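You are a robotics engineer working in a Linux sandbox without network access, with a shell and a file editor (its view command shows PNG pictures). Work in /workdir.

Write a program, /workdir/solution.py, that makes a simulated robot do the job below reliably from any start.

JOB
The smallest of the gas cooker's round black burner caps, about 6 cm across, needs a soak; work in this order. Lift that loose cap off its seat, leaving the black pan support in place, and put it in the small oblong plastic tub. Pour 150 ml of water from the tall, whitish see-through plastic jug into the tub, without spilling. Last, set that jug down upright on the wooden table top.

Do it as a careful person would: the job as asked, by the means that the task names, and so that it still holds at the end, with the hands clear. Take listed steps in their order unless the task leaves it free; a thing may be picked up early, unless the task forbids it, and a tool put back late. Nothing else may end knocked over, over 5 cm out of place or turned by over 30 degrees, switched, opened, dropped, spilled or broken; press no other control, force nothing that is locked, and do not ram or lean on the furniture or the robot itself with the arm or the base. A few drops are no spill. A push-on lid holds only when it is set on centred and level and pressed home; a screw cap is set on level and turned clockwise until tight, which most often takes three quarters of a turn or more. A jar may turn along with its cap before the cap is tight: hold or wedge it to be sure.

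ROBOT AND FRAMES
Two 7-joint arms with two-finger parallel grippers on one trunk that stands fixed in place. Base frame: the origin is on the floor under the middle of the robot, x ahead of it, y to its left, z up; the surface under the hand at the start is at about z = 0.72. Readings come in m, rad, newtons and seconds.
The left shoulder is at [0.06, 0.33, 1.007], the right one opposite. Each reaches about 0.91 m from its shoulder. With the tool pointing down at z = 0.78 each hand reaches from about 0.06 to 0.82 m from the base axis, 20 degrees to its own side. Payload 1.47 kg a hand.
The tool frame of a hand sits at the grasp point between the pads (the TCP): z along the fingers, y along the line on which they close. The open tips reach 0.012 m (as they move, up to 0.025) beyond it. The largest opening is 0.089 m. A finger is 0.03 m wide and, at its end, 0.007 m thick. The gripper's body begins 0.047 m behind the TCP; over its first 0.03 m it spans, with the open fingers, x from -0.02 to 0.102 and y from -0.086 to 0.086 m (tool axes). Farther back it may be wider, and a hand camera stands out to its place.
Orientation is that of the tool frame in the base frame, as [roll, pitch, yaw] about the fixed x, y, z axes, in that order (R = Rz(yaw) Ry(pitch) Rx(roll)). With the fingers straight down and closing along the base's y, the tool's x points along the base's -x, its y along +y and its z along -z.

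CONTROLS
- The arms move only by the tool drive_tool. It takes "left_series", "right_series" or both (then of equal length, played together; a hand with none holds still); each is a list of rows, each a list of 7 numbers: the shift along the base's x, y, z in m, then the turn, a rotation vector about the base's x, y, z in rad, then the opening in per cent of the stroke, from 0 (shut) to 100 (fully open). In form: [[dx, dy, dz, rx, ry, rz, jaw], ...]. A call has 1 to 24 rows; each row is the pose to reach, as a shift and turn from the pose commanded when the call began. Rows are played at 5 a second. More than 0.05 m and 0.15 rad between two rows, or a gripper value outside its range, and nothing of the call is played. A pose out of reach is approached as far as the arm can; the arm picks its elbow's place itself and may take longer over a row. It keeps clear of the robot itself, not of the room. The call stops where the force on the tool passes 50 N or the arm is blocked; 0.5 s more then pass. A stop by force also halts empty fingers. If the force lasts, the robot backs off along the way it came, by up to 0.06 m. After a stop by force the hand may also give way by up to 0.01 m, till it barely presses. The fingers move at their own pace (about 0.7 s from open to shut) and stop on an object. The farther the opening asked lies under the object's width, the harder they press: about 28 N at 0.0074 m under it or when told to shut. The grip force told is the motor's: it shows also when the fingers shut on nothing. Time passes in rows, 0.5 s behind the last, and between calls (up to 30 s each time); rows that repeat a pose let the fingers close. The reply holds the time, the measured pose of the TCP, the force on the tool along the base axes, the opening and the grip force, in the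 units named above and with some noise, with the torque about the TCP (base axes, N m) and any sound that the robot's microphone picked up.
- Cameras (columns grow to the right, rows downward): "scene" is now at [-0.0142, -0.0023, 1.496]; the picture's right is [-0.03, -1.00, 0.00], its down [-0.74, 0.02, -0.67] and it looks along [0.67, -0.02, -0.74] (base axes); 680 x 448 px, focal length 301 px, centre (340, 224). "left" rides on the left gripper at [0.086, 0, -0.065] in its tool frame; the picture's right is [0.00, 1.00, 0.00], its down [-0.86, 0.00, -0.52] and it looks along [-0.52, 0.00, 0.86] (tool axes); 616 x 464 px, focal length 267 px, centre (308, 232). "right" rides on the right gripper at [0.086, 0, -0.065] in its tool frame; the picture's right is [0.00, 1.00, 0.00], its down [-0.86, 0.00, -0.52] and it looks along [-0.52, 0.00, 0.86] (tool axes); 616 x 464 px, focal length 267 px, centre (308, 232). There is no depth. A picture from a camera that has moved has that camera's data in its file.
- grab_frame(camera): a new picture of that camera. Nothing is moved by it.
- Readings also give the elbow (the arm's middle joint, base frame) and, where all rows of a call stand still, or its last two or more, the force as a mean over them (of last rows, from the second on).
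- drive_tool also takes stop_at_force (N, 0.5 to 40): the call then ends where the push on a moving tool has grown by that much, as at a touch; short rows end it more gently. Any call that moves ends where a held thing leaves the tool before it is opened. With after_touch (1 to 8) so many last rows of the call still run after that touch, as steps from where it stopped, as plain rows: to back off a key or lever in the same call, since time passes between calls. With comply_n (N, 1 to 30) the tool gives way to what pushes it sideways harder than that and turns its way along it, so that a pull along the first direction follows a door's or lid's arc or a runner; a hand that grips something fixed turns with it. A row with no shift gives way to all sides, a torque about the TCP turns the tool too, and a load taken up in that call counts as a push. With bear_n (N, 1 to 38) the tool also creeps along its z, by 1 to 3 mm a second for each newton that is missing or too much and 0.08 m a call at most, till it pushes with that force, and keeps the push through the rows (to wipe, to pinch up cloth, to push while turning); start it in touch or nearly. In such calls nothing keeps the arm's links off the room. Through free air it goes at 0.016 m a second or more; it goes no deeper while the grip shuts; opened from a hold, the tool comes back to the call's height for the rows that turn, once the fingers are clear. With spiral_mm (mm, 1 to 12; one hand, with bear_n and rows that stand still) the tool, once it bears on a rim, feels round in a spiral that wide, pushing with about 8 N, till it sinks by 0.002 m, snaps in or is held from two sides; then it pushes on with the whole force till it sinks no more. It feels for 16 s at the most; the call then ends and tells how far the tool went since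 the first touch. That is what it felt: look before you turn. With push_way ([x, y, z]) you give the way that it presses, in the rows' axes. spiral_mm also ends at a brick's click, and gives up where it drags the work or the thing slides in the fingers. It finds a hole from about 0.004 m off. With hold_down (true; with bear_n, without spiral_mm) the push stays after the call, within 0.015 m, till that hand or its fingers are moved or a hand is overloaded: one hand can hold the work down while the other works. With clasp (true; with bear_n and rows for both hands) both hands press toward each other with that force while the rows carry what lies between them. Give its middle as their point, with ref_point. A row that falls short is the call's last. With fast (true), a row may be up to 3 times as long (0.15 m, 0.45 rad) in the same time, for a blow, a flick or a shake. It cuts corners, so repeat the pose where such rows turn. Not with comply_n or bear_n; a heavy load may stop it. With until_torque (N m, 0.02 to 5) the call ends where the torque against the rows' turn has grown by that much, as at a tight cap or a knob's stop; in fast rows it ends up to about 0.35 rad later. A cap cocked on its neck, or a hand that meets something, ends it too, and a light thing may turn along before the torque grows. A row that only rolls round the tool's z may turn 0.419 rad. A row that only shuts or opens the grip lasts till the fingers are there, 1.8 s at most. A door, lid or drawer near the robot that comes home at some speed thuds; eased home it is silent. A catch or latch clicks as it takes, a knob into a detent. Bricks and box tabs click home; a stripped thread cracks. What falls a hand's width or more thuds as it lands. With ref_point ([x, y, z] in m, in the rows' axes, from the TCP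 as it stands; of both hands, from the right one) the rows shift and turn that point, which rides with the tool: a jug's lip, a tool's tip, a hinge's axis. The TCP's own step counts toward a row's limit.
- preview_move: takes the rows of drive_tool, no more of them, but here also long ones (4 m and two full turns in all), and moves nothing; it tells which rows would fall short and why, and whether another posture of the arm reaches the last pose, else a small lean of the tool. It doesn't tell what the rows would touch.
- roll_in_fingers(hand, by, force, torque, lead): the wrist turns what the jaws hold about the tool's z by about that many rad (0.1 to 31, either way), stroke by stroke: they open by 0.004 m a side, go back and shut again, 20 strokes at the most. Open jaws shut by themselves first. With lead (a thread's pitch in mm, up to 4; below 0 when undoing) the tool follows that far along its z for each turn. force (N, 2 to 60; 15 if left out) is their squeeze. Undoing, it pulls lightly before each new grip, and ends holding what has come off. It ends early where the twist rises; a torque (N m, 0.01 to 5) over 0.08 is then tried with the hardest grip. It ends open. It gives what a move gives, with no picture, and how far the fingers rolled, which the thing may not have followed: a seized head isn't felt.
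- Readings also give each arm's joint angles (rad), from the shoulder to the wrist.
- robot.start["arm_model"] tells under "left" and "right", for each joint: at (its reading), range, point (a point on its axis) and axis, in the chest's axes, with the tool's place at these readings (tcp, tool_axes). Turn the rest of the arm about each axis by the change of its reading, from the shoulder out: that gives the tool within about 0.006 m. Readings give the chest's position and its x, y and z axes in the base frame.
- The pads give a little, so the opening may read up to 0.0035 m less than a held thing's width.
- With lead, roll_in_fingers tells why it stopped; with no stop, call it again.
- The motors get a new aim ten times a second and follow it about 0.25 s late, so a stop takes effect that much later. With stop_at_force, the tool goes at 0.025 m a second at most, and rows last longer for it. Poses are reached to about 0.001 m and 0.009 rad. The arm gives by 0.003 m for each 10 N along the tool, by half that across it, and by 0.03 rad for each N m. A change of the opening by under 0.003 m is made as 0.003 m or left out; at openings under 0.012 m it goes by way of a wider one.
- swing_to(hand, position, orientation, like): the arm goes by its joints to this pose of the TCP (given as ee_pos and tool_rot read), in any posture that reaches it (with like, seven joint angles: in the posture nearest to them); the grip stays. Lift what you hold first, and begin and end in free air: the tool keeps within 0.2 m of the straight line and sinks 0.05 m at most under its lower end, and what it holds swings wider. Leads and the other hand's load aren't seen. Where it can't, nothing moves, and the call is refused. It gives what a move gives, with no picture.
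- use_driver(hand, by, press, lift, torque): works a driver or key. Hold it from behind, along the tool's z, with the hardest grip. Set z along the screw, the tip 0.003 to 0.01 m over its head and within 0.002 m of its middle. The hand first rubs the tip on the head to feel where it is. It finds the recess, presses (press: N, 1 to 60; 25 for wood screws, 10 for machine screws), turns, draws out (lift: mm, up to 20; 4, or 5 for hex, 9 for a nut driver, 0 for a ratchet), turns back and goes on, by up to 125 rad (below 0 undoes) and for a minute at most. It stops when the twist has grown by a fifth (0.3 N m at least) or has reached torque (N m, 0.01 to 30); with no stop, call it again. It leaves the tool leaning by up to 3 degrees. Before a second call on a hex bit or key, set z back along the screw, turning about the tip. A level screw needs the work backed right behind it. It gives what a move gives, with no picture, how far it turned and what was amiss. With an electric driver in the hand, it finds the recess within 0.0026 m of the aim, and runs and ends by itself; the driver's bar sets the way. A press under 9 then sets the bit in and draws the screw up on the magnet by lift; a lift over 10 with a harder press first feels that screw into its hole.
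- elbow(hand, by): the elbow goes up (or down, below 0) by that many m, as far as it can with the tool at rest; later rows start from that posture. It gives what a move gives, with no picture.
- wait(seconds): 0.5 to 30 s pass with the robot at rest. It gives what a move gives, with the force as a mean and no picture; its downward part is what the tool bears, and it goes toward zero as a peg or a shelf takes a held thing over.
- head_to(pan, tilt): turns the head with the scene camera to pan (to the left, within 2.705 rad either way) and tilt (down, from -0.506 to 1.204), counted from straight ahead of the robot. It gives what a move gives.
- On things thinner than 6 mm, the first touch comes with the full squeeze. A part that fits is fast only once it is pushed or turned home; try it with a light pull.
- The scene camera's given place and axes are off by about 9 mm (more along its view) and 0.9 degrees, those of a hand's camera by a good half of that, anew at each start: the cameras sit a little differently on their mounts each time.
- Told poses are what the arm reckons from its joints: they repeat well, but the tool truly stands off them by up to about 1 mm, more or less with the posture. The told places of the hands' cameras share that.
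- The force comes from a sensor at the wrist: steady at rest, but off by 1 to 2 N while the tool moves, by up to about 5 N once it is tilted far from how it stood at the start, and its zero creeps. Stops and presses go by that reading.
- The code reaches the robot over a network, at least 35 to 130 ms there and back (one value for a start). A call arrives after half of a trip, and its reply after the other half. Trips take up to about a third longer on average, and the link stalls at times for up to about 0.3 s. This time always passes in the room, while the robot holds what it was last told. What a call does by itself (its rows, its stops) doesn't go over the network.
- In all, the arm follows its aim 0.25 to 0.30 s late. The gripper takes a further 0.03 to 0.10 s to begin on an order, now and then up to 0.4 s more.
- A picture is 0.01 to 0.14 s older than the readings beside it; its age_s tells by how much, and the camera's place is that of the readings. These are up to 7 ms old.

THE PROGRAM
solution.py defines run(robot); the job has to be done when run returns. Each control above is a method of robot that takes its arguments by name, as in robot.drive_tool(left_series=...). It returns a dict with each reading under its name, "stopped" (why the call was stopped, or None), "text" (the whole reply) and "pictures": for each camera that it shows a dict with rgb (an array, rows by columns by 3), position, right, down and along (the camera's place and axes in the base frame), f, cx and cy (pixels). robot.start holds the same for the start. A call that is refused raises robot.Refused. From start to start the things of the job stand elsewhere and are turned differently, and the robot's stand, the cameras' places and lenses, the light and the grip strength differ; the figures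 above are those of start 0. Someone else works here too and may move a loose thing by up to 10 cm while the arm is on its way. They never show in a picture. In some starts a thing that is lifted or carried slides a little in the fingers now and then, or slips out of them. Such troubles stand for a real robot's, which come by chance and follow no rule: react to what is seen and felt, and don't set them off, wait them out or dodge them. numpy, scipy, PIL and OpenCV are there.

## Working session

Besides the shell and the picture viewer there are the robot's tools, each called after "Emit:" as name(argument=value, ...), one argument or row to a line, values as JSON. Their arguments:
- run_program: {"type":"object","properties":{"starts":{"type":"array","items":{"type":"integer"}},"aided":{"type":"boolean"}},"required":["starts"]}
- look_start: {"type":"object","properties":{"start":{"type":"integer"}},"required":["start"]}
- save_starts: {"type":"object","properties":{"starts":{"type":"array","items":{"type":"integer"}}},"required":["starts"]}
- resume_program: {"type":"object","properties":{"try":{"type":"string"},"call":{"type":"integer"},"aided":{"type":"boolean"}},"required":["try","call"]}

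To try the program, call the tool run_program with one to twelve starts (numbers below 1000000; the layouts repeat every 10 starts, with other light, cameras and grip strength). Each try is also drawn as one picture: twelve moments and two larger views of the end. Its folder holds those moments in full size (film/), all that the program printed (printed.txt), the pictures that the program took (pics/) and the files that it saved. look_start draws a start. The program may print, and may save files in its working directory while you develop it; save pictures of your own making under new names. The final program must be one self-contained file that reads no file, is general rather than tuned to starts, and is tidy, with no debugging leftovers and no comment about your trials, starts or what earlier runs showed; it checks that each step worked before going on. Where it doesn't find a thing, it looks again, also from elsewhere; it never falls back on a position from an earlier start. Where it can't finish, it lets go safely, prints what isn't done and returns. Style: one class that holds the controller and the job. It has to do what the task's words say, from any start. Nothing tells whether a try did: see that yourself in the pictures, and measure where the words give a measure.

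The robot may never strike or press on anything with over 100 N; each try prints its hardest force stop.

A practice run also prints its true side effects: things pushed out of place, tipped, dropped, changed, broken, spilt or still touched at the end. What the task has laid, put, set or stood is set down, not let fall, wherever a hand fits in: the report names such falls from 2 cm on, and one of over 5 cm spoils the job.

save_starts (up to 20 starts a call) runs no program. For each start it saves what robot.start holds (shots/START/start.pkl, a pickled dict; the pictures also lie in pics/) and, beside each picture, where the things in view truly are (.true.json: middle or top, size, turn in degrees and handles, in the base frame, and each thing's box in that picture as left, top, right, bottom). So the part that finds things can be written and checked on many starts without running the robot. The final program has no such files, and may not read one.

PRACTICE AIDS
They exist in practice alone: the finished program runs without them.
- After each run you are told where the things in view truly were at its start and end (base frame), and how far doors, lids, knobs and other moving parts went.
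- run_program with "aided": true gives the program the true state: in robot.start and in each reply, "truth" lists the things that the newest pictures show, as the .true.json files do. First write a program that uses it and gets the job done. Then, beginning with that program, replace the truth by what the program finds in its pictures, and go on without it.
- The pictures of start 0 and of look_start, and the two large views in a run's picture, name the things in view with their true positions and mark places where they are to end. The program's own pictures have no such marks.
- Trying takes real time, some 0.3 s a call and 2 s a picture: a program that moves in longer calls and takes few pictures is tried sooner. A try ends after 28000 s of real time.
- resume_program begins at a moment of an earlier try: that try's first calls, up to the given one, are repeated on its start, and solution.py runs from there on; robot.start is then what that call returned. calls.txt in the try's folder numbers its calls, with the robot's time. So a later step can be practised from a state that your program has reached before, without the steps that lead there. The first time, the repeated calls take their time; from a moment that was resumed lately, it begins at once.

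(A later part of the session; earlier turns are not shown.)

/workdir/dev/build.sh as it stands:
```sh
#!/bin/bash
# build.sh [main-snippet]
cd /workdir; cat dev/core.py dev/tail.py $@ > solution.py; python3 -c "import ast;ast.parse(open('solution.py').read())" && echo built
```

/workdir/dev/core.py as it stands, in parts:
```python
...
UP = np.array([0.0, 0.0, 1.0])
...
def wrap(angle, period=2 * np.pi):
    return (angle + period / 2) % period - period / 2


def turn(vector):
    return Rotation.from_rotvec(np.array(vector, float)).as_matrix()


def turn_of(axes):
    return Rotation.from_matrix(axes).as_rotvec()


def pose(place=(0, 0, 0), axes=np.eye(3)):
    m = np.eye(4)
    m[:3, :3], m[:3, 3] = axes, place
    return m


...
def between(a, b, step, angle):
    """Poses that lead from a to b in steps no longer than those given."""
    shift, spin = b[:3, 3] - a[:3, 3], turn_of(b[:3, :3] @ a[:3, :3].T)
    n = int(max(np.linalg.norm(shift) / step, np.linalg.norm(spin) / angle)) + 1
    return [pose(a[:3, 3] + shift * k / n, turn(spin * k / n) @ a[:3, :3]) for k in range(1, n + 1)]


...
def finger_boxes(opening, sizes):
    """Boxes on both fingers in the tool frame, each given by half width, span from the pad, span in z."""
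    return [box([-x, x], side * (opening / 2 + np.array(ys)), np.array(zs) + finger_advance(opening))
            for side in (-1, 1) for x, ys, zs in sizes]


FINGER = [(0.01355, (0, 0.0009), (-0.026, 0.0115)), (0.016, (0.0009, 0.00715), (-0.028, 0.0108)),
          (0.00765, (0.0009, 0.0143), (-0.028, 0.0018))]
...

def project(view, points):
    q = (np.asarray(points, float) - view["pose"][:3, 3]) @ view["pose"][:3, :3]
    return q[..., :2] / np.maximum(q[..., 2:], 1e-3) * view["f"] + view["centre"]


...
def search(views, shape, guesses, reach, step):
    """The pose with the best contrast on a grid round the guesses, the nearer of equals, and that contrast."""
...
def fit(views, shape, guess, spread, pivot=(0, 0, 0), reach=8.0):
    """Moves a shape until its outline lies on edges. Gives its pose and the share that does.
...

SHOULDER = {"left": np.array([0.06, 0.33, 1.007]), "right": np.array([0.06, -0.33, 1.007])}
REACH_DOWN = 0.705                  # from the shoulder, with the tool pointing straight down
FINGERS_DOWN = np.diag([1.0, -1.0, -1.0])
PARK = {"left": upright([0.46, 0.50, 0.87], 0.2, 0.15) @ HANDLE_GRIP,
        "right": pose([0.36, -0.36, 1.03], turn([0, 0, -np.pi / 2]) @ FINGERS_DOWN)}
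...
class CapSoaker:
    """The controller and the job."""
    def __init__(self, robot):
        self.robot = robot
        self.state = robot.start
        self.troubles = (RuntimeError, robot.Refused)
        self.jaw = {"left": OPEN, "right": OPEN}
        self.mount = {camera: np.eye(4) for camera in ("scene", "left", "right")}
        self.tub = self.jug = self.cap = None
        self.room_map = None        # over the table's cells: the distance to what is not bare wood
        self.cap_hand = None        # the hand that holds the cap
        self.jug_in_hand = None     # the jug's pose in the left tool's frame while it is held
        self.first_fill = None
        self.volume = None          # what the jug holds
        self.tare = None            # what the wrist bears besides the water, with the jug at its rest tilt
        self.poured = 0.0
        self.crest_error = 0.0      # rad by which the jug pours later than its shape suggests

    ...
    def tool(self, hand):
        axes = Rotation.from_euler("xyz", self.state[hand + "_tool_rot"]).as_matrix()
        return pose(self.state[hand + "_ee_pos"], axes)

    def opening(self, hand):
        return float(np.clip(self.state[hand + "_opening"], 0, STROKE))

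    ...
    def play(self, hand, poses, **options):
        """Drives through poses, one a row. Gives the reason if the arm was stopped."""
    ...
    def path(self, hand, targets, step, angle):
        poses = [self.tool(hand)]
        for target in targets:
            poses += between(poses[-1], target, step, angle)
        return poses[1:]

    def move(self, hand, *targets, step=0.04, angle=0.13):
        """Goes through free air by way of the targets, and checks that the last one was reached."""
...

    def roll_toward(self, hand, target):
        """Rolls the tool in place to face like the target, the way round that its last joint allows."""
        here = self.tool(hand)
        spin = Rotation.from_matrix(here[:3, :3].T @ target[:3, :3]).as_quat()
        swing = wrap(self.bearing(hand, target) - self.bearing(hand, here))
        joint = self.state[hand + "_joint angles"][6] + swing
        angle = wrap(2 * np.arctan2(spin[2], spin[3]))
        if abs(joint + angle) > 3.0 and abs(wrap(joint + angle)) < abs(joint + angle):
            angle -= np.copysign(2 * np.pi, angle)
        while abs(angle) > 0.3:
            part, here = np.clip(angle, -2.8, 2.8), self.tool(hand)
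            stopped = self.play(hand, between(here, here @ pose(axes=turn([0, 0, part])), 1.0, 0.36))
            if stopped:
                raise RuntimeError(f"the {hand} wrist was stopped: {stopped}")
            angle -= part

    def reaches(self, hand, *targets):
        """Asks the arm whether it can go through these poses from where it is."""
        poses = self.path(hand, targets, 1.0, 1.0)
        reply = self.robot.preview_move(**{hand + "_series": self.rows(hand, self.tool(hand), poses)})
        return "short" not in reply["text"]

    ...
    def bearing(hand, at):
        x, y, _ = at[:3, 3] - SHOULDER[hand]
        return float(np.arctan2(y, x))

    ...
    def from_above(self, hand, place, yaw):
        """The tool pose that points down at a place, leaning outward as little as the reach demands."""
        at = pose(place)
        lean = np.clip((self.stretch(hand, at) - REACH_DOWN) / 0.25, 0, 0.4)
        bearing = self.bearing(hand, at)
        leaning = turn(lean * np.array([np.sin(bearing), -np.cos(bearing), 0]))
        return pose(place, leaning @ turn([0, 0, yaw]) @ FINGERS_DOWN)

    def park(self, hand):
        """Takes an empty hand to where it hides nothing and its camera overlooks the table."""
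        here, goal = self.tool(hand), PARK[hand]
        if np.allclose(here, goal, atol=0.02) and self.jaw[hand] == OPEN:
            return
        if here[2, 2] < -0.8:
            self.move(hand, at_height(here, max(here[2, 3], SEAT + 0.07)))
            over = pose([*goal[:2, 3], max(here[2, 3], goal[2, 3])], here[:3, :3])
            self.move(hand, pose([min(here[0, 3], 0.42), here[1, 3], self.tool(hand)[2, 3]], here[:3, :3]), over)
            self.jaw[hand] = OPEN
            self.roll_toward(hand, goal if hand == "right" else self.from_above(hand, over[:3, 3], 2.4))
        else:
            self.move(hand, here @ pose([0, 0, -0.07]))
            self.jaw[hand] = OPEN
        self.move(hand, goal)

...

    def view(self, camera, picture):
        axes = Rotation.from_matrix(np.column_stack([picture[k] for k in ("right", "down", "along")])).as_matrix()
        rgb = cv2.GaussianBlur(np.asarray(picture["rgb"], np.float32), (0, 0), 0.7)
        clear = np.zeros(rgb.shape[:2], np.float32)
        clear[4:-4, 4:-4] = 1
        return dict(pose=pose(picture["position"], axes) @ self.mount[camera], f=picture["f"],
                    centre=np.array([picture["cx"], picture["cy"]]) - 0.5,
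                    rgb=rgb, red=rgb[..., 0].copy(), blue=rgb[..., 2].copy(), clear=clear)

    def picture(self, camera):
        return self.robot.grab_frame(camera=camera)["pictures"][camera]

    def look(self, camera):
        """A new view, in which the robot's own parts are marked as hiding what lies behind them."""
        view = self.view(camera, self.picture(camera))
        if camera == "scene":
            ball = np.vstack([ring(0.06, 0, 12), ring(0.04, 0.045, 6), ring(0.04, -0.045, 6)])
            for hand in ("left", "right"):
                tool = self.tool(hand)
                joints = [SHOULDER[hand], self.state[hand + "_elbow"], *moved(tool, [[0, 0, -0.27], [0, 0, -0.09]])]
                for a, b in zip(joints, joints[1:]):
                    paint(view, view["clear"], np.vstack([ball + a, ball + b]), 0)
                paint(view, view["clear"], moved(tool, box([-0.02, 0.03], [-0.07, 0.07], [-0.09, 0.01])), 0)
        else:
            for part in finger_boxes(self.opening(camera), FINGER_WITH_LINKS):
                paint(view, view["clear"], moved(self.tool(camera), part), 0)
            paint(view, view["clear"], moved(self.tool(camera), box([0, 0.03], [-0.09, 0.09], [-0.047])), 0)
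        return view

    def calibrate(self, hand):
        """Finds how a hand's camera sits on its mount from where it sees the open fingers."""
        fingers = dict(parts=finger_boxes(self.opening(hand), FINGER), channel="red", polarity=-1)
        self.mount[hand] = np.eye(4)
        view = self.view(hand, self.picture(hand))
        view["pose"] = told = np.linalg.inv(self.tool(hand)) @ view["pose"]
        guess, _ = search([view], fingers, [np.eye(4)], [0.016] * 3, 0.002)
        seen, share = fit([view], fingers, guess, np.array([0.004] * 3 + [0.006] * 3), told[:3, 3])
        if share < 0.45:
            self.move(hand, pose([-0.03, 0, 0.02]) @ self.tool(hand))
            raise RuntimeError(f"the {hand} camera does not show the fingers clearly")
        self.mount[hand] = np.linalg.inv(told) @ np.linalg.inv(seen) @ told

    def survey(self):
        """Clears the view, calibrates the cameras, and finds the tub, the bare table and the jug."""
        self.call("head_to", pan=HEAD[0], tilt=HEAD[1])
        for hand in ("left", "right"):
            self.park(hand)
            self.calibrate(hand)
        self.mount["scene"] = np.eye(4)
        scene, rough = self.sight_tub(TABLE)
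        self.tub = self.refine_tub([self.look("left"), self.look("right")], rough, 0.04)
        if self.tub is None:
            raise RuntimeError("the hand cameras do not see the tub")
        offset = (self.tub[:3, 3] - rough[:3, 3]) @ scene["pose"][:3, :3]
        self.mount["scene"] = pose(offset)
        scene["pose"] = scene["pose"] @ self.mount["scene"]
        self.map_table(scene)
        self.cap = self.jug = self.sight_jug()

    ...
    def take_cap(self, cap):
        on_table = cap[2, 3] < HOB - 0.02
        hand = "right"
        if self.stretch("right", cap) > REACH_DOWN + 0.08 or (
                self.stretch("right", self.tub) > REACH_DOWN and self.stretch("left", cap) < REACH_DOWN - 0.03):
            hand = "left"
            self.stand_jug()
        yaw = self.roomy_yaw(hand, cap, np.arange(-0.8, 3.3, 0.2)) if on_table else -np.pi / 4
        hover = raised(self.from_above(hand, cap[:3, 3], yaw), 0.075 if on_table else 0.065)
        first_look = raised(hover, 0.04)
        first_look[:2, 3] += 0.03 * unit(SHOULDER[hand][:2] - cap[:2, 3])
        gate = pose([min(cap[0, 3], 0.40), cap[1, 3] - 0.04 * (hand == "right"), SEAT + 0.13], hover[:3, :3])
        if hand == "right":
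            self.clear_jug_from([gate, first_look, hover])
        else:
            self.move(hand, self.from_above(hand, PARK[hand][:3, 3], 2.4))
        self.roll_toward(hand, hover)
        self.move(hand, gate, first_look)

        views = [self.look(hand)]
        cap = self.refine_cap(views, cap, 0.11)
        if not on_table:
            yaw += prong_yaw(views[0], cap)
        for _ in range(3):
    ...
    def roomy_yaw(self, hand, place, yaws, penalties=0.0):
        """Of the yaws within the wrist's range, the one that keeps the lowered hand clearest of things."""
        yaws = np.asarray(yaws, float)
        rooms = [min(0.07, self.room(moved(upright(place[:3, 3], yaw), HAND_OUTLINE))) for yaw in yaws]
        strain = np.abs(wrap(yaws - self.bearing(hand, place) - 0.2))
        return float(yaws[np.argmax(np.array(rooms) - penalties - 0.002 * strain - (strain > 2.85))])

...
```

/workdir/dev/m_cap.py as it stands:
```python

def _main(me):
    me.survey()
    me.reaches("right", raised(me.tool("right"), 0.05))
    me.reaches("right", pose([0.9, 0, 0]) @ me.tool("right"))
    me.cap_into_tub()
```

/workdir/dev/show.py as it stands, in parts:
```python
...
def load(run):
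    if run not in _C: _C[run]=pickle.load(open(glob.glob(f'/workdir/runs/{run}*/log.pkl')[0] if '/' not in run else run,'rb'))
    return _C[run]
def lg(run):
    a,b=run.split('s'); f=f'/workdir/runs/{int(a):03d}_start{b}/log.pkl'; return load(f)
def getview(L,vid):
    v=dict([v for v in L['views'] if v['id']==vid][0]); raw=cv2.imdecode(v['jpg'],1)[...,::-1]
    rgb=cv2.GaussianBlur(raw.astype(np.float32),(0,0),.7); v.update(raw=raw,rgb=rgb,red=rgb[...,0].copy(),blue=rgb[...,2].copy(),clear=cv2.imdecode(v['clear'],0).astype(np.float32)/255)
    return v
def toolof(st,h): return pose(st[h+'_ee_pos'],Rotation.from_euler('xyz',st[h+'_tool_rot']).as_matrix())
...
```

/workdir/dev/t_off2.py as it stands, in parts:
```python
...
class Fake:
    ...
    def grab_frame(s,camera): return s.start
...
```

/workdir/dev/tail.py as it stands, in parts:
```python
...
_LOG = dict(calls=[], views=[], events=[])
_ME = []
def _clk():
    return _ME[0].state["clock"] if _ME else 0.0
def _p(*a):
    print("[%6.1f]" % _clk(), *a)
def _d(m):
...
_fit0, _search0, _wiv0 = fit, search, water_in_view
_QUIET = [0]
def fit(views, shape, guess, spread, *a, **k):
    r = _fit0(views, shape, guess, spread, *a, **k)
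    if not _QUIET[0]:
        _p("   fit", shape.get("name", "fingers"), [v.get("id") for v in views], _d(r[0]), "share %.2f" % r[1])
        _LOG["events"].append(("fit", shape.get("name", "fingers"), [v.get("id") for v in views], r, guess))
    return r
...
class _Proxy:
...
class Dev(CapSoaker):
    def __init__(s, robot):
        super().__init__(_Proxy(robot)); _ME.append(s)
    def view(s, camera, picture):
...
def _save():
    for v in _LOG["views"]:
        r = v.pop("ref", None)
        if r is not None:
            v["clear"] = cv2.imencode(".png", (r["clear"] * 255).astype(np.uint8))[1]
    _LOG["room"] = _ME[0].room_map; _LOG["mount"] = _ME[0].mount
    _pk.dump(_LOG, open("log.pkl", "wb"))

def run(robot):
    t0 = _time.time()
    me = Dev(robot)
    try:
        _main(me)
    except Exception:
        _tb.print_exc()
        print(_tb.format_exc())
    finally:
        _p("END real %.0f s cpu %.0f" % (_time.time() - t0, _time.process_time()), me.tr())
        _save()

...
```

```bash
cd /workdir; cat > dev/t_x.py <<'EOF'
from show import *
class Fake:
    Refused=ValueError
    def __init__(s,st): s.start=st
for i in (0,1,3):
    L=lg(f'5s{i}'); v=getview(L,'7_left'); st=pickle.load(open(f'shots/{i}/start.pkl','rb')); c=CapSoaker(Fake(st))
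    a=np.linalg.inv(toolof(v['state'],'left'))@v['pose']; b=np.linalg.inv(toolof(st,'left'))@c.view('left',st['pictures']['left'])['pose']
    print(a[:3,3],b[:3,3],turn_of(a[:3,:3]),turn_of(b[:3,:3]))
    print(toolof(v['state'],'left')[:3,3],PARK['left'][:3,3],turn_of(toolof(v['state'],'left')[:3,:3]@PARK['left'][:3,:3].T))
    print({k:v for k,v in st['pictures']['left'].items() if k!='rgb'})
print(open('runs/005_start0/pics/'+sorted(os.listdir('runs/005_start0/pics'))[-2]).read() if (os:=__import__('os')) else '')
print([c for c in L['calls'] if c[1]=='grab_frame'][0])
EOF
python3 dev/t_x.py; ls runs/005_start0/pics; cat runs/005_start0/pics/00[5-9]_left.json
```

```text
[ 0.085   0.0014 -0.0649] [ 0.0876  0.     -0.0635] [-0.426  -0.4274  1.5271] [-0.4259 -0.4245  1.5289]
[0.382  0.4916 1.0356] [0.382  0.4923 1.0365] [-0.0097 -0.0077  0.002 ]
{'position': array([0.2884, 0.1101, 1.1608]), 'right': array([0.0006, 1.    , 0.0005]), 'down': array([ 0.8564, -0.0007,  0.5164]), 'along': array([ 0.5164,  0.0002, -0.8564]), 'f': 266.7, 'cx': 308.0, 'cy': 232.0, 'age_s': 0.041}
[ 0.0856  0.0002 -0.0654] [ 0.0868  0.0011 -0.0636] [-0.4269 -0.4259  1.5301] [-0.4265 -0.429   1.5289]
[0.3811 0.4926 1.036 ] [0.382  0.4923 1.0365] [-0.0138 -0.0048  0.0033]
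{'position': array([0.2771, 0.1467, 1.1598]), 'right': array([ 0.0005,  1.    , -0.0008]), 'down': array([ 0.8557, -0.0001,  0.5174]), 'along': array([ 0.5174, -0.0009, -0.8557]), 'f': 266.7, 'cx': 308.0, 'cy': 232.0, 'age_s': 0.046}
[ 0.0849  0.0007 -0.064 ] [ 0.0874 -0.0004 -0.064 ] [-0.4264 -0.4269  1.5286] [-0.4266 -0.4258  1.5267]
[0.3808 0.493  1.0376] [0.382  0.4923 1.0365] [-0.0106 -0.0007 -0.002 ]
{'position': array([0.2682, 0.1643, 1.2118]), 'right': array([-0.0002,  1.    ,  0.0016]), 'down': array([ 0.8566, -0.0007,  0.5158]), 'along': array([ 0.5158,  0.0015, -0.8566]), 'f': 266.7, 'cx': 308.0, 'cy': 232.0, 'age_s': 0.033}
{"position": [0.3794, 0.5583, 1.1192], "right": [-0.9694, -0.1981, 0.1447], "down": [-0.224, 0.4734, -0.8519], "along": [0.1002, -0.8583, -0.5033], "f": 266.7, "cx": 308.0, "cy": 232.0, "age_s": 0.038}
(7, 'grab_frame', {'camera': 'left'}, {'stopped': None, 'text': 'taken', 'taken': ''}, 2.7760391235351562)
000_left.json
000_left.png
000_right.json
000_right.png
000_scene.json
000_scene.png
009_left.json
009_left.png
{"position": [0.3794, 0.5583, 1.1192], "right": [-0.9694, -0.1981, 0.1447], "down": [-0.224, 0.4734, -0.8519], "along": [0.1002, -0.8583, -0.5033], "f": 266.7, "cx": 308.0, "cy": 232.0, "age_s": 0.038}
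```

```bash
cd /workdir; cat > dev/ed.py <<'EOF'
class Ed:
    def __init__(s,f='/workdir/dev/core.py'): s.f=f; s.s=open(f).read()
    def rep(s,a,b,n=1):
        assert s.s.count(a)==n,(s.s.count(a),a)
        s.s=s.s.replace(a,b)
    def span(s,a,b,new):
        i=s.s.index(a); j=s.s.index(b,i+1); s.s=s.s[:i]+new+s.s[j:]
    def save(s): open(s.f,'w').write(s.s)
EOF
python3 - <<'EOF'
import sys; sys.path.insert(0,'dev')
from ed import Ed
e=Ed()
e.span('    def view(self, camera','    def look(self','''    def view(self, camera, picture):
        rgb = cv2.GaussianBlur(np.asarray(picture["rgb"], np.float32), (0, 0), 0.7)
        clear = np.zeros(rgb.shape[:2], np.float32)
        clear[4:-4, 4:-4] = 1
        carrier = camera_pose(picture) if camera == "scene" else self.tool(camera)
        return dict(pose=carrier @ self.mount[camera], f=picture["f"],
                    centre=np.array([picture["cx"], picture["cy"]]) - 0.5,
                    rgb=rgb, red=rgb[..., 0].copy(), blue=rgb[..., 2].copy(), clear=clear)

    def picture(self, camera):
        return self.robot.grab_frame(camera=camera)["pictures"][camera]

''')
e.rep('''def project(view, points):''','''def camera_pose(picture):
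    axes = np.column_stack([picture[k] for k in ("right", "down", "along")])
    return pose(picture["position"], Rotation.from_matrix(axes).as_matrix())


def project(view, points):''')
e.rep('''        self.mount = {camera: np.eye(4) for camera in ("scene", "left", "right")}
''','''        pictures = robot.start["pictures"]
        self.told_mount = {hand: np.linalg.inv(self.tool(hand)) @ camera_pose(pictures[hand]) for hand in HANDS}
        self.mount = dict(self.told_mount, scene=np.eye(4))
        self.brightest = {hand: self.view(hand, pictures[hand])["red"] for hand in HANDS}
''')
e.rep('''SHOULDER = {''','''HANDS = ("left", "right")
SHOULDER = {''')
e.rep('''for hand in ("left", "right"):''','''for hand in HANDS:''',2)
e.span('    def calibrate(self','    def survey(self','''    def calibrate(self, hand):
        """Finds how a hand's camera sits on its mount from where it sees the open fingers.

        The brightest pixels of all its pictures so far show the fingers against a light background.
        """
        fingers = dict(parts=finger_boxes(self.opening(hand), FINGER), channel="red", polarity=-1)
        view, told = self.view(hand, self.picture(hand)), self.told_mount[hand]
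        self.brightest[hand] = np.maximum(self.brightest[hand], view["red"])
        view.update(pose=told, red=self.brightest[hand])
        guesses = [search([view], fingers, [pose(z * UP)], [0.014, 0.012, 0.004], 0.002)[0]
                   for z in np.linspace(-0.018, 0.018, 7)]
        spread = np.array([0.004] * 3 + [0.006] * 3)
        seen, share = max((fit([view], fingers, guess, spread, told[:3, 3]) for guess in guesses), key=lambda r: r[1])
        if share < 0.5:
            self.move(hand, pose([0.04, 0, 0.03]) @ self.tool(hand) @ pose(axes=turn([0, 0, 0.4])))
            self.brightest[hand] = np.maximum(self.brightest[hand], self.view(hand, self.picture(hand))["red"])
            raise RuntimeError(f"the {hand} camera does not show the fingers clearly")
        self.mount[hand] = np.linalg.inv(seen) @ told

''')
e.span('    def roll_toward(self','    def reaches(self','''    def roll_toward(self, hand, target):
        """Rolls the tool in place to face like the target, the way round that its last joint allows."""
        here = self.tool(hand)
        spin = Rotation.from_matrix(here[:3, :3].T @ target[:3, :3]).as_quat()
        joint = self.state[hand + "_joint angles"][6] * (1 if hand == "right" else -1)
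        joint += wrap(self.bearing(hand, target) - self.bearing(hand, here))
        angle = wrap(2 * np.arctan2(spin[2], spin[3]))
        if abs(joint + angle) > 3.2:
            angle -= np.copysign(2 * np.pi, joint + angle)
        while abs(angle) > 0.3:
            part, here = np.clip(angle, -2.8, 2.8), self.tool(hand)
            stopped = self.play(hand, between(here, here @ pose(axes=turn([0, 0, part])), 1.0, 0.36))
            if stopped:
                raise RuntimeError(f"the {hand} wrist was stopped: {stopped}")
            angle -= part

''')
e.rep('''self.roll_toward(hand, goal if hand == "right" else self.from_above(hand, over[:3, 3], 2.4))''','''self.roll_toward(hand, self.from_above(hand, over[:3, 3], -np.pi / 2))''')
e.rep('''self.from_above(hand, PARK[hand][:3, 3], 2.4)''','''self.from_above(hand, PARK[hand][:3, 3], -np.pi / 2)''')
e.rep('''strain = np.abs(wrap(yaws - self.bearing(hand, place) - 0.2))''','''strain = np.abs(wrap(yaws - self.bearing(hand, place) - (0.15 if hand == "right" else -0.15)))''')
e.rep('''np.arange(-0.8, 3.3, 0.2)''','''ALL_ROUND''',2)
e.rep('''FINGERS_DOWN =''','''ALL_ROUND = np.radians(np.arange(-180, 180, 10))
FINGERS_DOWN =''')
e.save()
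t=Ed('dev/tail.py')
t.rep('''    _LOG["room"]''','''    _LOG["room"]''')
t.rep('''        super().__init__(_Proxy(robot)); _ME.append(s)''','''        s.jug_in_hand = s.tub = None; super().__init__(_Proxy(robot)); _ME.append(s)
    def calibrate(s, hand):
        _QUIET[0] += 1
        try:
            super().calibrate(hand)
        finally:
            _QUIET[0] -= 1
        m = np.linalg.inv(s.told_mount[hand]) @ s.mount[hand]
        _p("   mount", hand, (m[:3, 3] * 1000).round(1), (turn_of(m[:3, :3]) * 1000).round(1), "share %.2f" % max(_SH[-7:]))''')
t.rep('''    r = _fit0(views, shape, guess, spread, *a, **k)
''','''    r = _fit0(views, shape, guess, spread, *a, **k); _SH.append(r[1])
''')
t.rep('''_QUIET = [0]''','''_QUIET = [0]; _SH = []''')
t.rep('''        _tb.print_exc()
''','')
t.rep('''def _p(*a):
    print("[%6.1f]" % _clk(), *a)''','''_TXT = []
def _p(*a):
    line = "[%6.1f] " % _clk() + " ".join(map(str, a)); _TXT.append(line)
    if any(w in line for w in ("STOPPED", "REFUSED", "SOUND", "] !", "END", "< read_water")): print(line[:230])''')
t.rep('''    _pk.dump(_LOG''','''    open("dev.txt", "w").write("\\n".join(_TXT) + "\\n")
    _pk.dump(_LOG''')
t.save()
EOF
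dev/build.sh dev/m_cap.py
```

```text
built
```

Emit:
run_program(
  starts=[0,5],
  aided=true,
)

```text
start 0: the program ran to its end; ended at 88 s after 72 calls; force stops 0; side effects: jug is still touched; picture: runs/006_start0/film.png
truly, at the start (base frame, m): small burner cap middle [0.701, -0.112, 0.83], turned 180.0 degrees; clear plastic tub middle [0.382, 0.004, 0.741], turned 163.0 degrees; plastic jug middle [0.62, 0.027, 0.937], turned -4.0 degrees; back left ring knob middle [0.567, 0.085, 0.767], turned to 0.0 degrees (shut 0.0, open 160.0); front left ring knob middle [0.567, 0.195, 0.767], turned to 0.0 degrees (shut 0.0, open 160.0); back right ring knob middle [0.567, -0.05, 0.767], turned to 0.0 degrees (shut 0.0, open 160.0); large burner cap middle [0.708, 0.151, 0.83], turned 180.0 degrees; front right ring knob middle [0.567, -0.16, 0.767], turned to 0.0 degrees (shut 0.0, open 160.0)
truly, at the end (base frame, m): small burner cap middle [0.379, 0.004, 0.729], turned 25.0 degrees; clear plastic tub middle [0.382, 0.004, 0.741], turned 163.0 degrees; plastic jug middle [0.454, 0.422, 0.979], turned 0.0 degrees; front right ring knob middle [0.567, -0.16, 0.767], turned to 0.0 degrees (shut 0.0, open 160.0); milk jug middle [0.565, 0.635, 0.77], turned -80.0 degrees; bowl of boiled managu middle [0.655, 0.45, 0.76], turned 180.0 degrees; front left ring knob middle [0.567, 0.195, 0.767], turned to 0.0 degrees (shut 0.0, open 160.0); right table drawer middle [0.434, 0.48, 0.616], slid to -0.0 (shut 0.0, open 0.32); oven mitt middle [0.655, -0.677, 0.954]
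truly, parts that move: back left ring knob turns from 0 (shut) to 160 (open) degrees: 0 at the start, 0 to 0 on the way, 0 at the end; front left ring knob turns from 0 (shut) to 160 (open) degrees: 0 at the start, 0 to 0 on the way, 0 at the end; back right ring knob turns from 0 (shut) to 160 (open) degrees: 0 at the start, 0 to 0 on the way, 0 at the end; front right ring knob turns from 0 (shut) to 160 (open) degrees: 0 at the start, 0 to 0 on the way, 0 at the end; right table drawer slides from 0 (shut) to 320 (open) mm: -0 at the start, -0 to -0 on the way, -0 at the end
[  73.8] STOPPED 62 drive_tool stopped in row 8 (right hand): the force on the tool changed by as much as was asked; the commanded pose now lies on the row's line, as far along as the tool got [0.0, 0.0, -5.7] [0.4, -0.1, 0.5]
[  87.8] END real 165 s cpu 4 cap [0.379 0.004 0.729] y25.0 t0 tub [0.382 0.004 0.741] y163.0 t0 jug [0.454 0.422 0.979] y0.0 t12

start 5: the program ran to its end; ended at 81 s after 69 calls; force stops 0; side effects: jug is still touched; picture: runs/006_start5/film.png
truly, at the start (base frame, m): small burner cap middle [0.701, -0.062, 0.83], turned 180.0 degrees; clear plastic tub middle [0.273, -0.133, 0.741], turned -26.0 degrees; plastic jug middle [0.62, 0.077, 0.937], turned -4.0 degrees; back left ring knob middle [0.567, 0.135, 0.767], turned to 0.0 degrees (shut 0.0, open 160.0); back right ring knob middle [0.567, 0.0, 0.767], turned to 0.0 degrees (shut 0.0, open 160.0); front left ring knob middle [0.567, 0.245, 0.767], turned to 0.0 degrees (shut 0.0, open 160.0); front right ring knob middle [0.567, -0.11, 0.767], turned to 0.0 degrees (shut 0.0, open 160.0); large burner cap middle [0.708, 0.201, 0.83], turned 180.0 degrees
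truly, at the end (base frame, m): small burner cap middle [0.275, -0.135, 0.729], turned -163.0 degrees; clear plastic tub middle [0.273, -0.133, 0.741], turned -26.0 degrees; plastic jug middle [0.455, 0.421, 0.977], turned 1.0 degrees; front left ring knob middle [0.567, 0.245, 0.767], turned to 0.0 degrees (shut 0.0, open 160.0); bowl of boiled managu middle [0.655, 0.5, 0.76], turned 180.0 degrees; oven mitt middle [0.655, -0.627, 0.954]; front right ring knob middle [0.567, -0.11, 0.767], turned to 0.0 degrees (shut 0.0, open 160.0); milk jug middle [0.565, 0.685, 0.77], turned -80.0 degrees; right table drawer middle [0.434, 0.53, 0.616], slid to -0.0 (shut 0.0, open 0.32); back left ring knob middle [0.567, 0.135, 0.767], turned to 0.0 degrees (shut 0.0, open 160.0); large burner cap middle [0.708, 0.201, 0.83], turned 180.0 degrees
truly, parts that move: back left ring knob turns from 0 (shut) to 160 (open) degrees: 0 at the start, 0 to 0 on the way, 0 at the end; back right ring knob turns from 0 (shut) to 160 (open) degrees: 0 at the start, 0 to 0 on the way, 0 at the end; front left ring knob turns from 0 (shut) to 160 (open) degrees: 0 at the start, 0 to 0 on the way, 0 at the end; front right ring knob turns from 0 (shut) to 160 (open) degrees: 0 at the start, 0 to 0 on the way, 0 at the end; right table drawer slides from 0 (shut) to 320 (open) mm: -0 at the start, -0 to -0 on the way, -0 at the end
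[  69.4] STOPPED 60 drive_tool stopped in row 8 (right hand): the force on the tool changed by as much as was asked; the commanded pose now lies on the row's line, as far along as the tool got [-0.4, 0.5, -4.9] [0.3, -0.2, 0.5]
[  80.4] END real 148 s cpu 4 cap [ 0.275 -0.135  0.729] y-163.0 t0 tub [ 0.273 -0.133  0.741] y-26.0 t0 jug [0.455 0.421 0.977] y1.0 t12
```

```bash
cd /workdir; cat runs/006_start0/dev.txt | cut -c1-330
```

```text
[   0.0] > survey call 0
[   1.2] > park call 1 left
[   5.2] > roll_toward call 3 left (0.3820 0.4923 1.0973 y90.0 t-180.0)
[   6.7] < roll_toward  L[ 0.63 -0.63 -0.77  2.03 -0.42  1.59 -1.61] R[ 1.06 -0.4  -0.38  1.84 -0.14  1.68 -2.44]
[  10.1] < park  L[ 0.96 -1.12 -1.68  2.05  0.36  1.59 -1.72] R[ 1.06 -0.4  -0.38  1.84 -0.14  1.68 -2.44]
[  10.1]    mount left [-9.4  0.7 -1.9] [-1.8  6.4  3.2] share 0.58
[  10.1] > park call 6 right
[  13.8] > roll_toward call 8 right (0.3600 -0.3600 1.1622 y90.0 t-180.0)
[  17.7] < roll_toward  L[ 0.96 -1.12 -1.68  2.05  0.36  1.59 -1.72] R[-0.32 -0.54  0.14  1.96  0.08  1.71  1.38]
[  19.3] < park  L[ 0.96 -1.12 -1.68  2.05  0.36  1.59 -1.72] R[-0.31 -0.62  0.16  2.41  0.09  1.36  1.37]
[  19.3]    mount right [-6.1  1.4 -3.6] [ 1.9 -0.8  7. ] share 0.80
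[  19.3]    sight tub 13_scene (0.3705 0.0028 0.7200 y163.2 t-0.0)
[  19.3]    search tub (0.3805 0.0028 0.7200 y163.2 t-0.0) score 0.97
[  19.3]    fit tub ['14_left', '15_right'] (0.3811 0.0032 0.7209 y162.3 t-0.0) share 0.78
[  19.3]    sight jug 16_scene (0.6389 0.0269 0.8310 y-2.6 t0.0)
[  19.3] < survey  (0.3811 0.0032 0.7209 y162.3 t-0.0) cap [ 0.701 -0.112  0.83 ] y180.0 t0 tub [0.382 0.004 0.741] y163.0 t0 jug [0.62  0.027 0.937] y-4.0 t0
[  19.3] PREVIEW 17 {'stopped': None, 'text': 'every row is in reach', 'every row is in reach': '', 'truth': [{'name': 'small burner cap', 'centre': [0.701, -0.112, 0.83], 'size': [0.064, 0.064, 0.011], 'yaw': 180.0, 'tilt': 0, 'foot_top_z': [0.825, 0.836]}, {'name': 'clear plastic tub', 'centre': [0.382, 0.004, 0.741], 'size': 
[  19.3] PREVIEW 18 {'stopped': None, 'text': 'right hand would fall short: row 1 (row 1: the arm is stretched; short by 0.534 m and 0.0 rad; no clear posture reaches the last pose from here)', 'right hand would fall short': 'row 1 (row 1: the arm is stretched; short by 0.534 m and 0.0 rad; no clear posture reaches the last pose
[  19.3] > park call 18 right
[  19.3] < park  L[ 0.96 -1.12 -1.68  2.05  0.36  1.59 -1.72] R[-0.31 -0.62  0.16  2.41  0.09  1.36  1.37]
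[  19.3] > park call 18 left
[  19.3] < park  L[ 0.96 -1.12 -1.68  2.05  0.36  1.59 -1.72] R[-0.31 -0.62  0.16  2.41  0.09  1.36  1.37]
[  19.3] > find_tub call 18 right
[  19.3]    search tub (0.3811 0.0032 0.7209 y162.3 t-0.0) score 0.99
[  19.3]    fit tub ['19_scene', '20_right'] (0.3810 0.0035 0.7211 y162.8 t-0.0) share 0.99
[  19.3] < find_tub True (0.3810 0.0035 0.7211 y162.8 t-0.0) cap [ 0.701 -0.112  0.83 ] y180.0 t0 tub [0.382 0.004 0.741] y163.0 t0 jug [0.62  0.027 0.937] y-4.0 t0
[  19.3] > cap_in_tub call 20
[  19.3]    search cap (0.3930 0.0635 0.7241 y162.8 t-0.0) score 0.27
[  19.3] < cap_in_tub False 
[  19.3]    sight cap 22_scene (0.7018 -0.1113 0.8250 y-2.5 t0.0)
[  19.3] > take_cap call 22 (0.7018 -0.1113 0.8250 y-0.0 t-0.0)
[  19.3] > clear_jug_from call 22
[  19.3]    sight jug 23_scene (0.6386 0.0270 0.8310 y2.9 t0.0)
[  19.3] > take_jug call 23
[  19.3] > park call 23 left
[  19.3] < park  L[ 0.96 -1.12 -1.68  2.05  0.36  1.59 -1.72] R[-0.31 -0.62  0.16  2.41  0.09  1.36  1.37]
[  19.3]    sight jug 24_scene (0.6386 0.0270 0.8310 y2.9 t0.0)
[  24.0]    search jug (0.6413 0.0190 0.8310 y2.9 t0.0) score 0.82
[  24.0]    search jug (0.6399 0.0256 0.8323 y-4.6 t-0.0) score 0.91
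[  24.0]    fit jug ['26_left'] (0.6390 0.0240 0.8315 y-3.5 t0.1) share 0.94
[  26.0]    search jug (0.6390 0.0240 0.8315 y-3.5 t-0.0) score 0.77
[  26.0]    search jug (0.6377 0.0267 0.8315 y-3.5 t-0.0) score 0.85
[  26.0]    fit jug ['28_left'] (0.6375 0.0240 0.8310 y-3.4 t0.2) share 0.97
[  27.7]    search jug (0.6402 0.0214 0.8310 y-3.4 t-0.0) score 0.49
[  27.7]    search jug (0.6375 0.0240 0.8310 y-3.4 t-0.0) score 0.65
[  27.7]    fit jug ['30_left'] (0.6373 0.0239 0.8310 y-3.8 t0.3) share 0.97
[  31.1] > feel call 32 left (0.5361 0.0386 0.9840 y86.2 t-90.0)
[  34.1] < feel False 
[  39.3] > watch_jug call 36
[  39.3]    fit jug ['37_left'] (0.6324 0.0236 0.8675 y-3.8 t2.1) share 0.96
[  39.3] < watch_jug  in hand (-0.0048 -0.0008 -0.0024 y-0.3 t2.1)
[  39.3] < take_jug  volume 363.9551478083588 opening 0.0155
[  39.3] > carry_jug call 37 (0.4500 0.4200 0.8710 y-0.0 t12.0)
[  44.7] < carry_jug  L[ 1.05 -1.13 -1.63  2.11  0.34  1.61 -1.67] R[-0.31 -0.62  0.16  2.4   0.09  1.35  1.37]
[  44.7] < clear_jug_from  
[  44.7] > roll_toward call 39 right (0.7018 -0.1113 0.8900 y135.0 t-180.0)
[  45.9] < roll_toward  L[ 1.05 -1.13 -1.63  2.11  0.34  1.61 -1.67] R[-0.1  -0.61  0.    2.41 -0.    1.35  0.68]
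[  49.4]    search cap (0.7018 -0.1096 0.8250 y-0.0 t-0.0) score 0.87
[  49.4]    fit cap ['42_right'] (0.7011 -0.1120 0.8277 y0.0 t-0.1) share 0.95
[  50.9]    search cap (0.6911 -0.1054 0.8157 y-0.0 t-0.0) score 0.53
[  50.9]    fit cap ['44_right'] (0.7006 -0.1117 0.8264 y-0.0 t-0.4) share 0.87
[  52.2] > feel call 45 right (0.7006 -0.1117 0.8423 y138.7 t-180.0)
[  54.5] < feel False 
[  62.0] < take_cap  L[ 1.05 -1.13 -1.63  2.11  0.34  1.61 -1.67] R[ 0.05 -0.17  0.43  2.48  0.1   0.82  1.19]
[  62.0] > deliver_cap call 50
[  62.0] > find_tub call 50 right
[  62.0]    search tub (0.3810 0.0035 0.7211 y162.8 t-0.0) score 0.74
[  62.0]    fit tub ['51_scene', '52_right'] (0.3800 0.0034 0.7213 y162.0 t-0.0) share 0.84
[  62.0] < find_tub True (0.3800 0.0034 0.7213 y162.0 t-0.0) cap [ 0.401 -0.153  0.867] y176.0 t0 tub [0.382 0.004 0.741] y163.0 t0 jug [0.454 0.422 0.979] y0.0 t12
[  62.0] > bring_cap call 52 right (0.3800 0.0034 0.7243 y-18.0 t-180.0)
[  62.0] > clear_jug_from call 52
[  62.0] < clear_jug_from  
[  62.0] > carry_jug call 52 (0.4500 0.4200 0.8710 y-0.0 t12.0)
[  63.2] < carry_jug  L[ 1.05 -1.13 -1.63  2.11  0.34  1.61 -1.67] R[ 0.05 -0.17  0.43  2.48  0.1   0.82  1.19]
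[  64.2] > roll_toward call 54 right (0.3800 0.0034 0.7243 y-18.0 t-180.0)
[  67.7] < roll_toward  L[ 1.05 -1.13 -1.63  2.11  0.34  1.61 -1.67] R[ 0.37 -0.15  0.11  2.48  0.02  0.83 -2.35]
[  69.6] < bring_cap  L[ 1.05 -1.13 -1.63  2.11  0.34  1.61 -1.67] R[ 0.52  0.09  0.29  2.21 -0.04  0.85 -2.  ]
[  69.6] > find_tub call 57 right
[  69.6]    search tub (0.3800 0.0034 0.7213 y162.0 t-0.0) score 0.72
[  69.6]    fit tub ['58_scene', '59_right'] (0.3819 0.0039 0.7198 y163.0 t0.0) share 0.95
[  69.6] < find_tub True (0.3819 0.0039 0.7198 y163.0 t0.0) cap [0.379 0.004 0.867] y23.0 t1 tub [0.382 0.004 0.741] y163.0 t0 jug [0.454 0.422 0.979] y0.0 t12
[  69.6] > lay_cap call 59 right (0.3800 0.0034 0.7243 y-18.0 t-180.0)
[  71.4] > feel call 60 right (0.3800 0.0034 0.7582 y-18.0 t-180.0)
[  73.8] < feel False 
[  73.8] > feel call 61 right (0.3800 0.0034 0.7322 y-18.0 t-180.0)
[  73.8] STOPPED 62 drive_tool stopped in row 8 (right hand): the force on the tool changed by as much as was asked; the commanded pose now lies on the row's line, as far along as the tool got [0.0, 0.0, -5.7] [0.4, -0.1, 0.5]
[  76.0] < feel True 
[  78.7] < lay_cap  L[ 1.05 -1.13 -1.63  2.11  0.34  1.61 -1.67] R[ 0.52  0.24  0.29  2.27 -0.12  0.64 -1.93]
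[  78.7] < deliver_cap  
[  78.7] > park call 64 right
[  83.0] > roll_toward call 66 right (0.3600 -0.3600 1.0300 y90.0 t-180.0)
[  86.8] < roll_toward  L[ 1.05 -1.13 -1.63  2.11  0.34  1.61 -1.67] R[-0.86 -0.76  0.55  2.39  0.38  1.43  1.08]
[  87.8] < park  L[ 1.05 -1.13 -1.63  2.11  0.34  1.61 -1.67] R[-0.86 -0.75  0.55  2.39  0.37  1.44  1.08]
[  87.8] > find_tub call 69 right
[  87.8]    search tub (0.3819 0.0039 0.7198 y163.0 t-0.0) score 0.99
[  87.8]    fit tub ['70_scene', '71_right'] (0.3822 0.0038 0.7200 y162.8 t-0.0) share 0.97
[  87.8] < find_tub True (0.3822 0.0038 0.7200 y162.8 t-0.0) cap [0.379 0.004 0.729] y25.0 t0 tub [0.382 0.004 0.741] y163.0 t0 jug [0.454 0.422 0.979] y0.0 t12
[  87.8] > cap_in_tub call 71
[  87.8]    search cap (0.3762 0.0038 0.7230 y162.8 t-0.0) score 1.00
[  87.8] < cap_in_tub True 
[  87.8] END real 165 s cpu 4 cap [0.379 0.004 0.729] y25.0 t0 tub [0.382 0.004 0.741] y163.0 t0 jug [0.454 0.422 0.979] y0.0 t12
```

View /workdir/runs/006_start0/film.png

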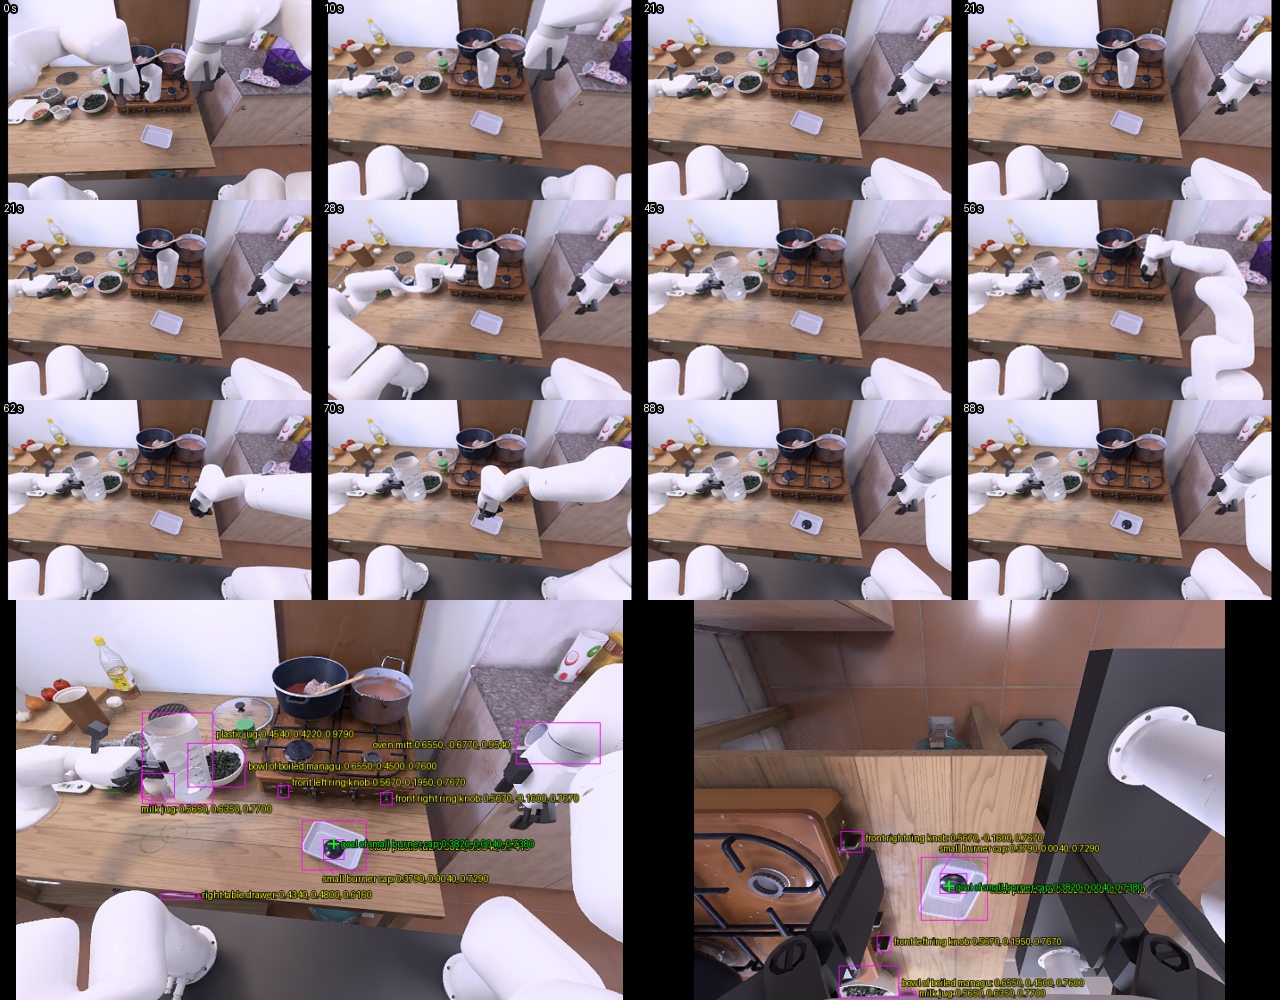

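```bash
cd /workdir; python3 dev/show.py dev/m.png 3 0.8 6s0:13-16,26-44,58,59,71
```

```text
(no output)
```

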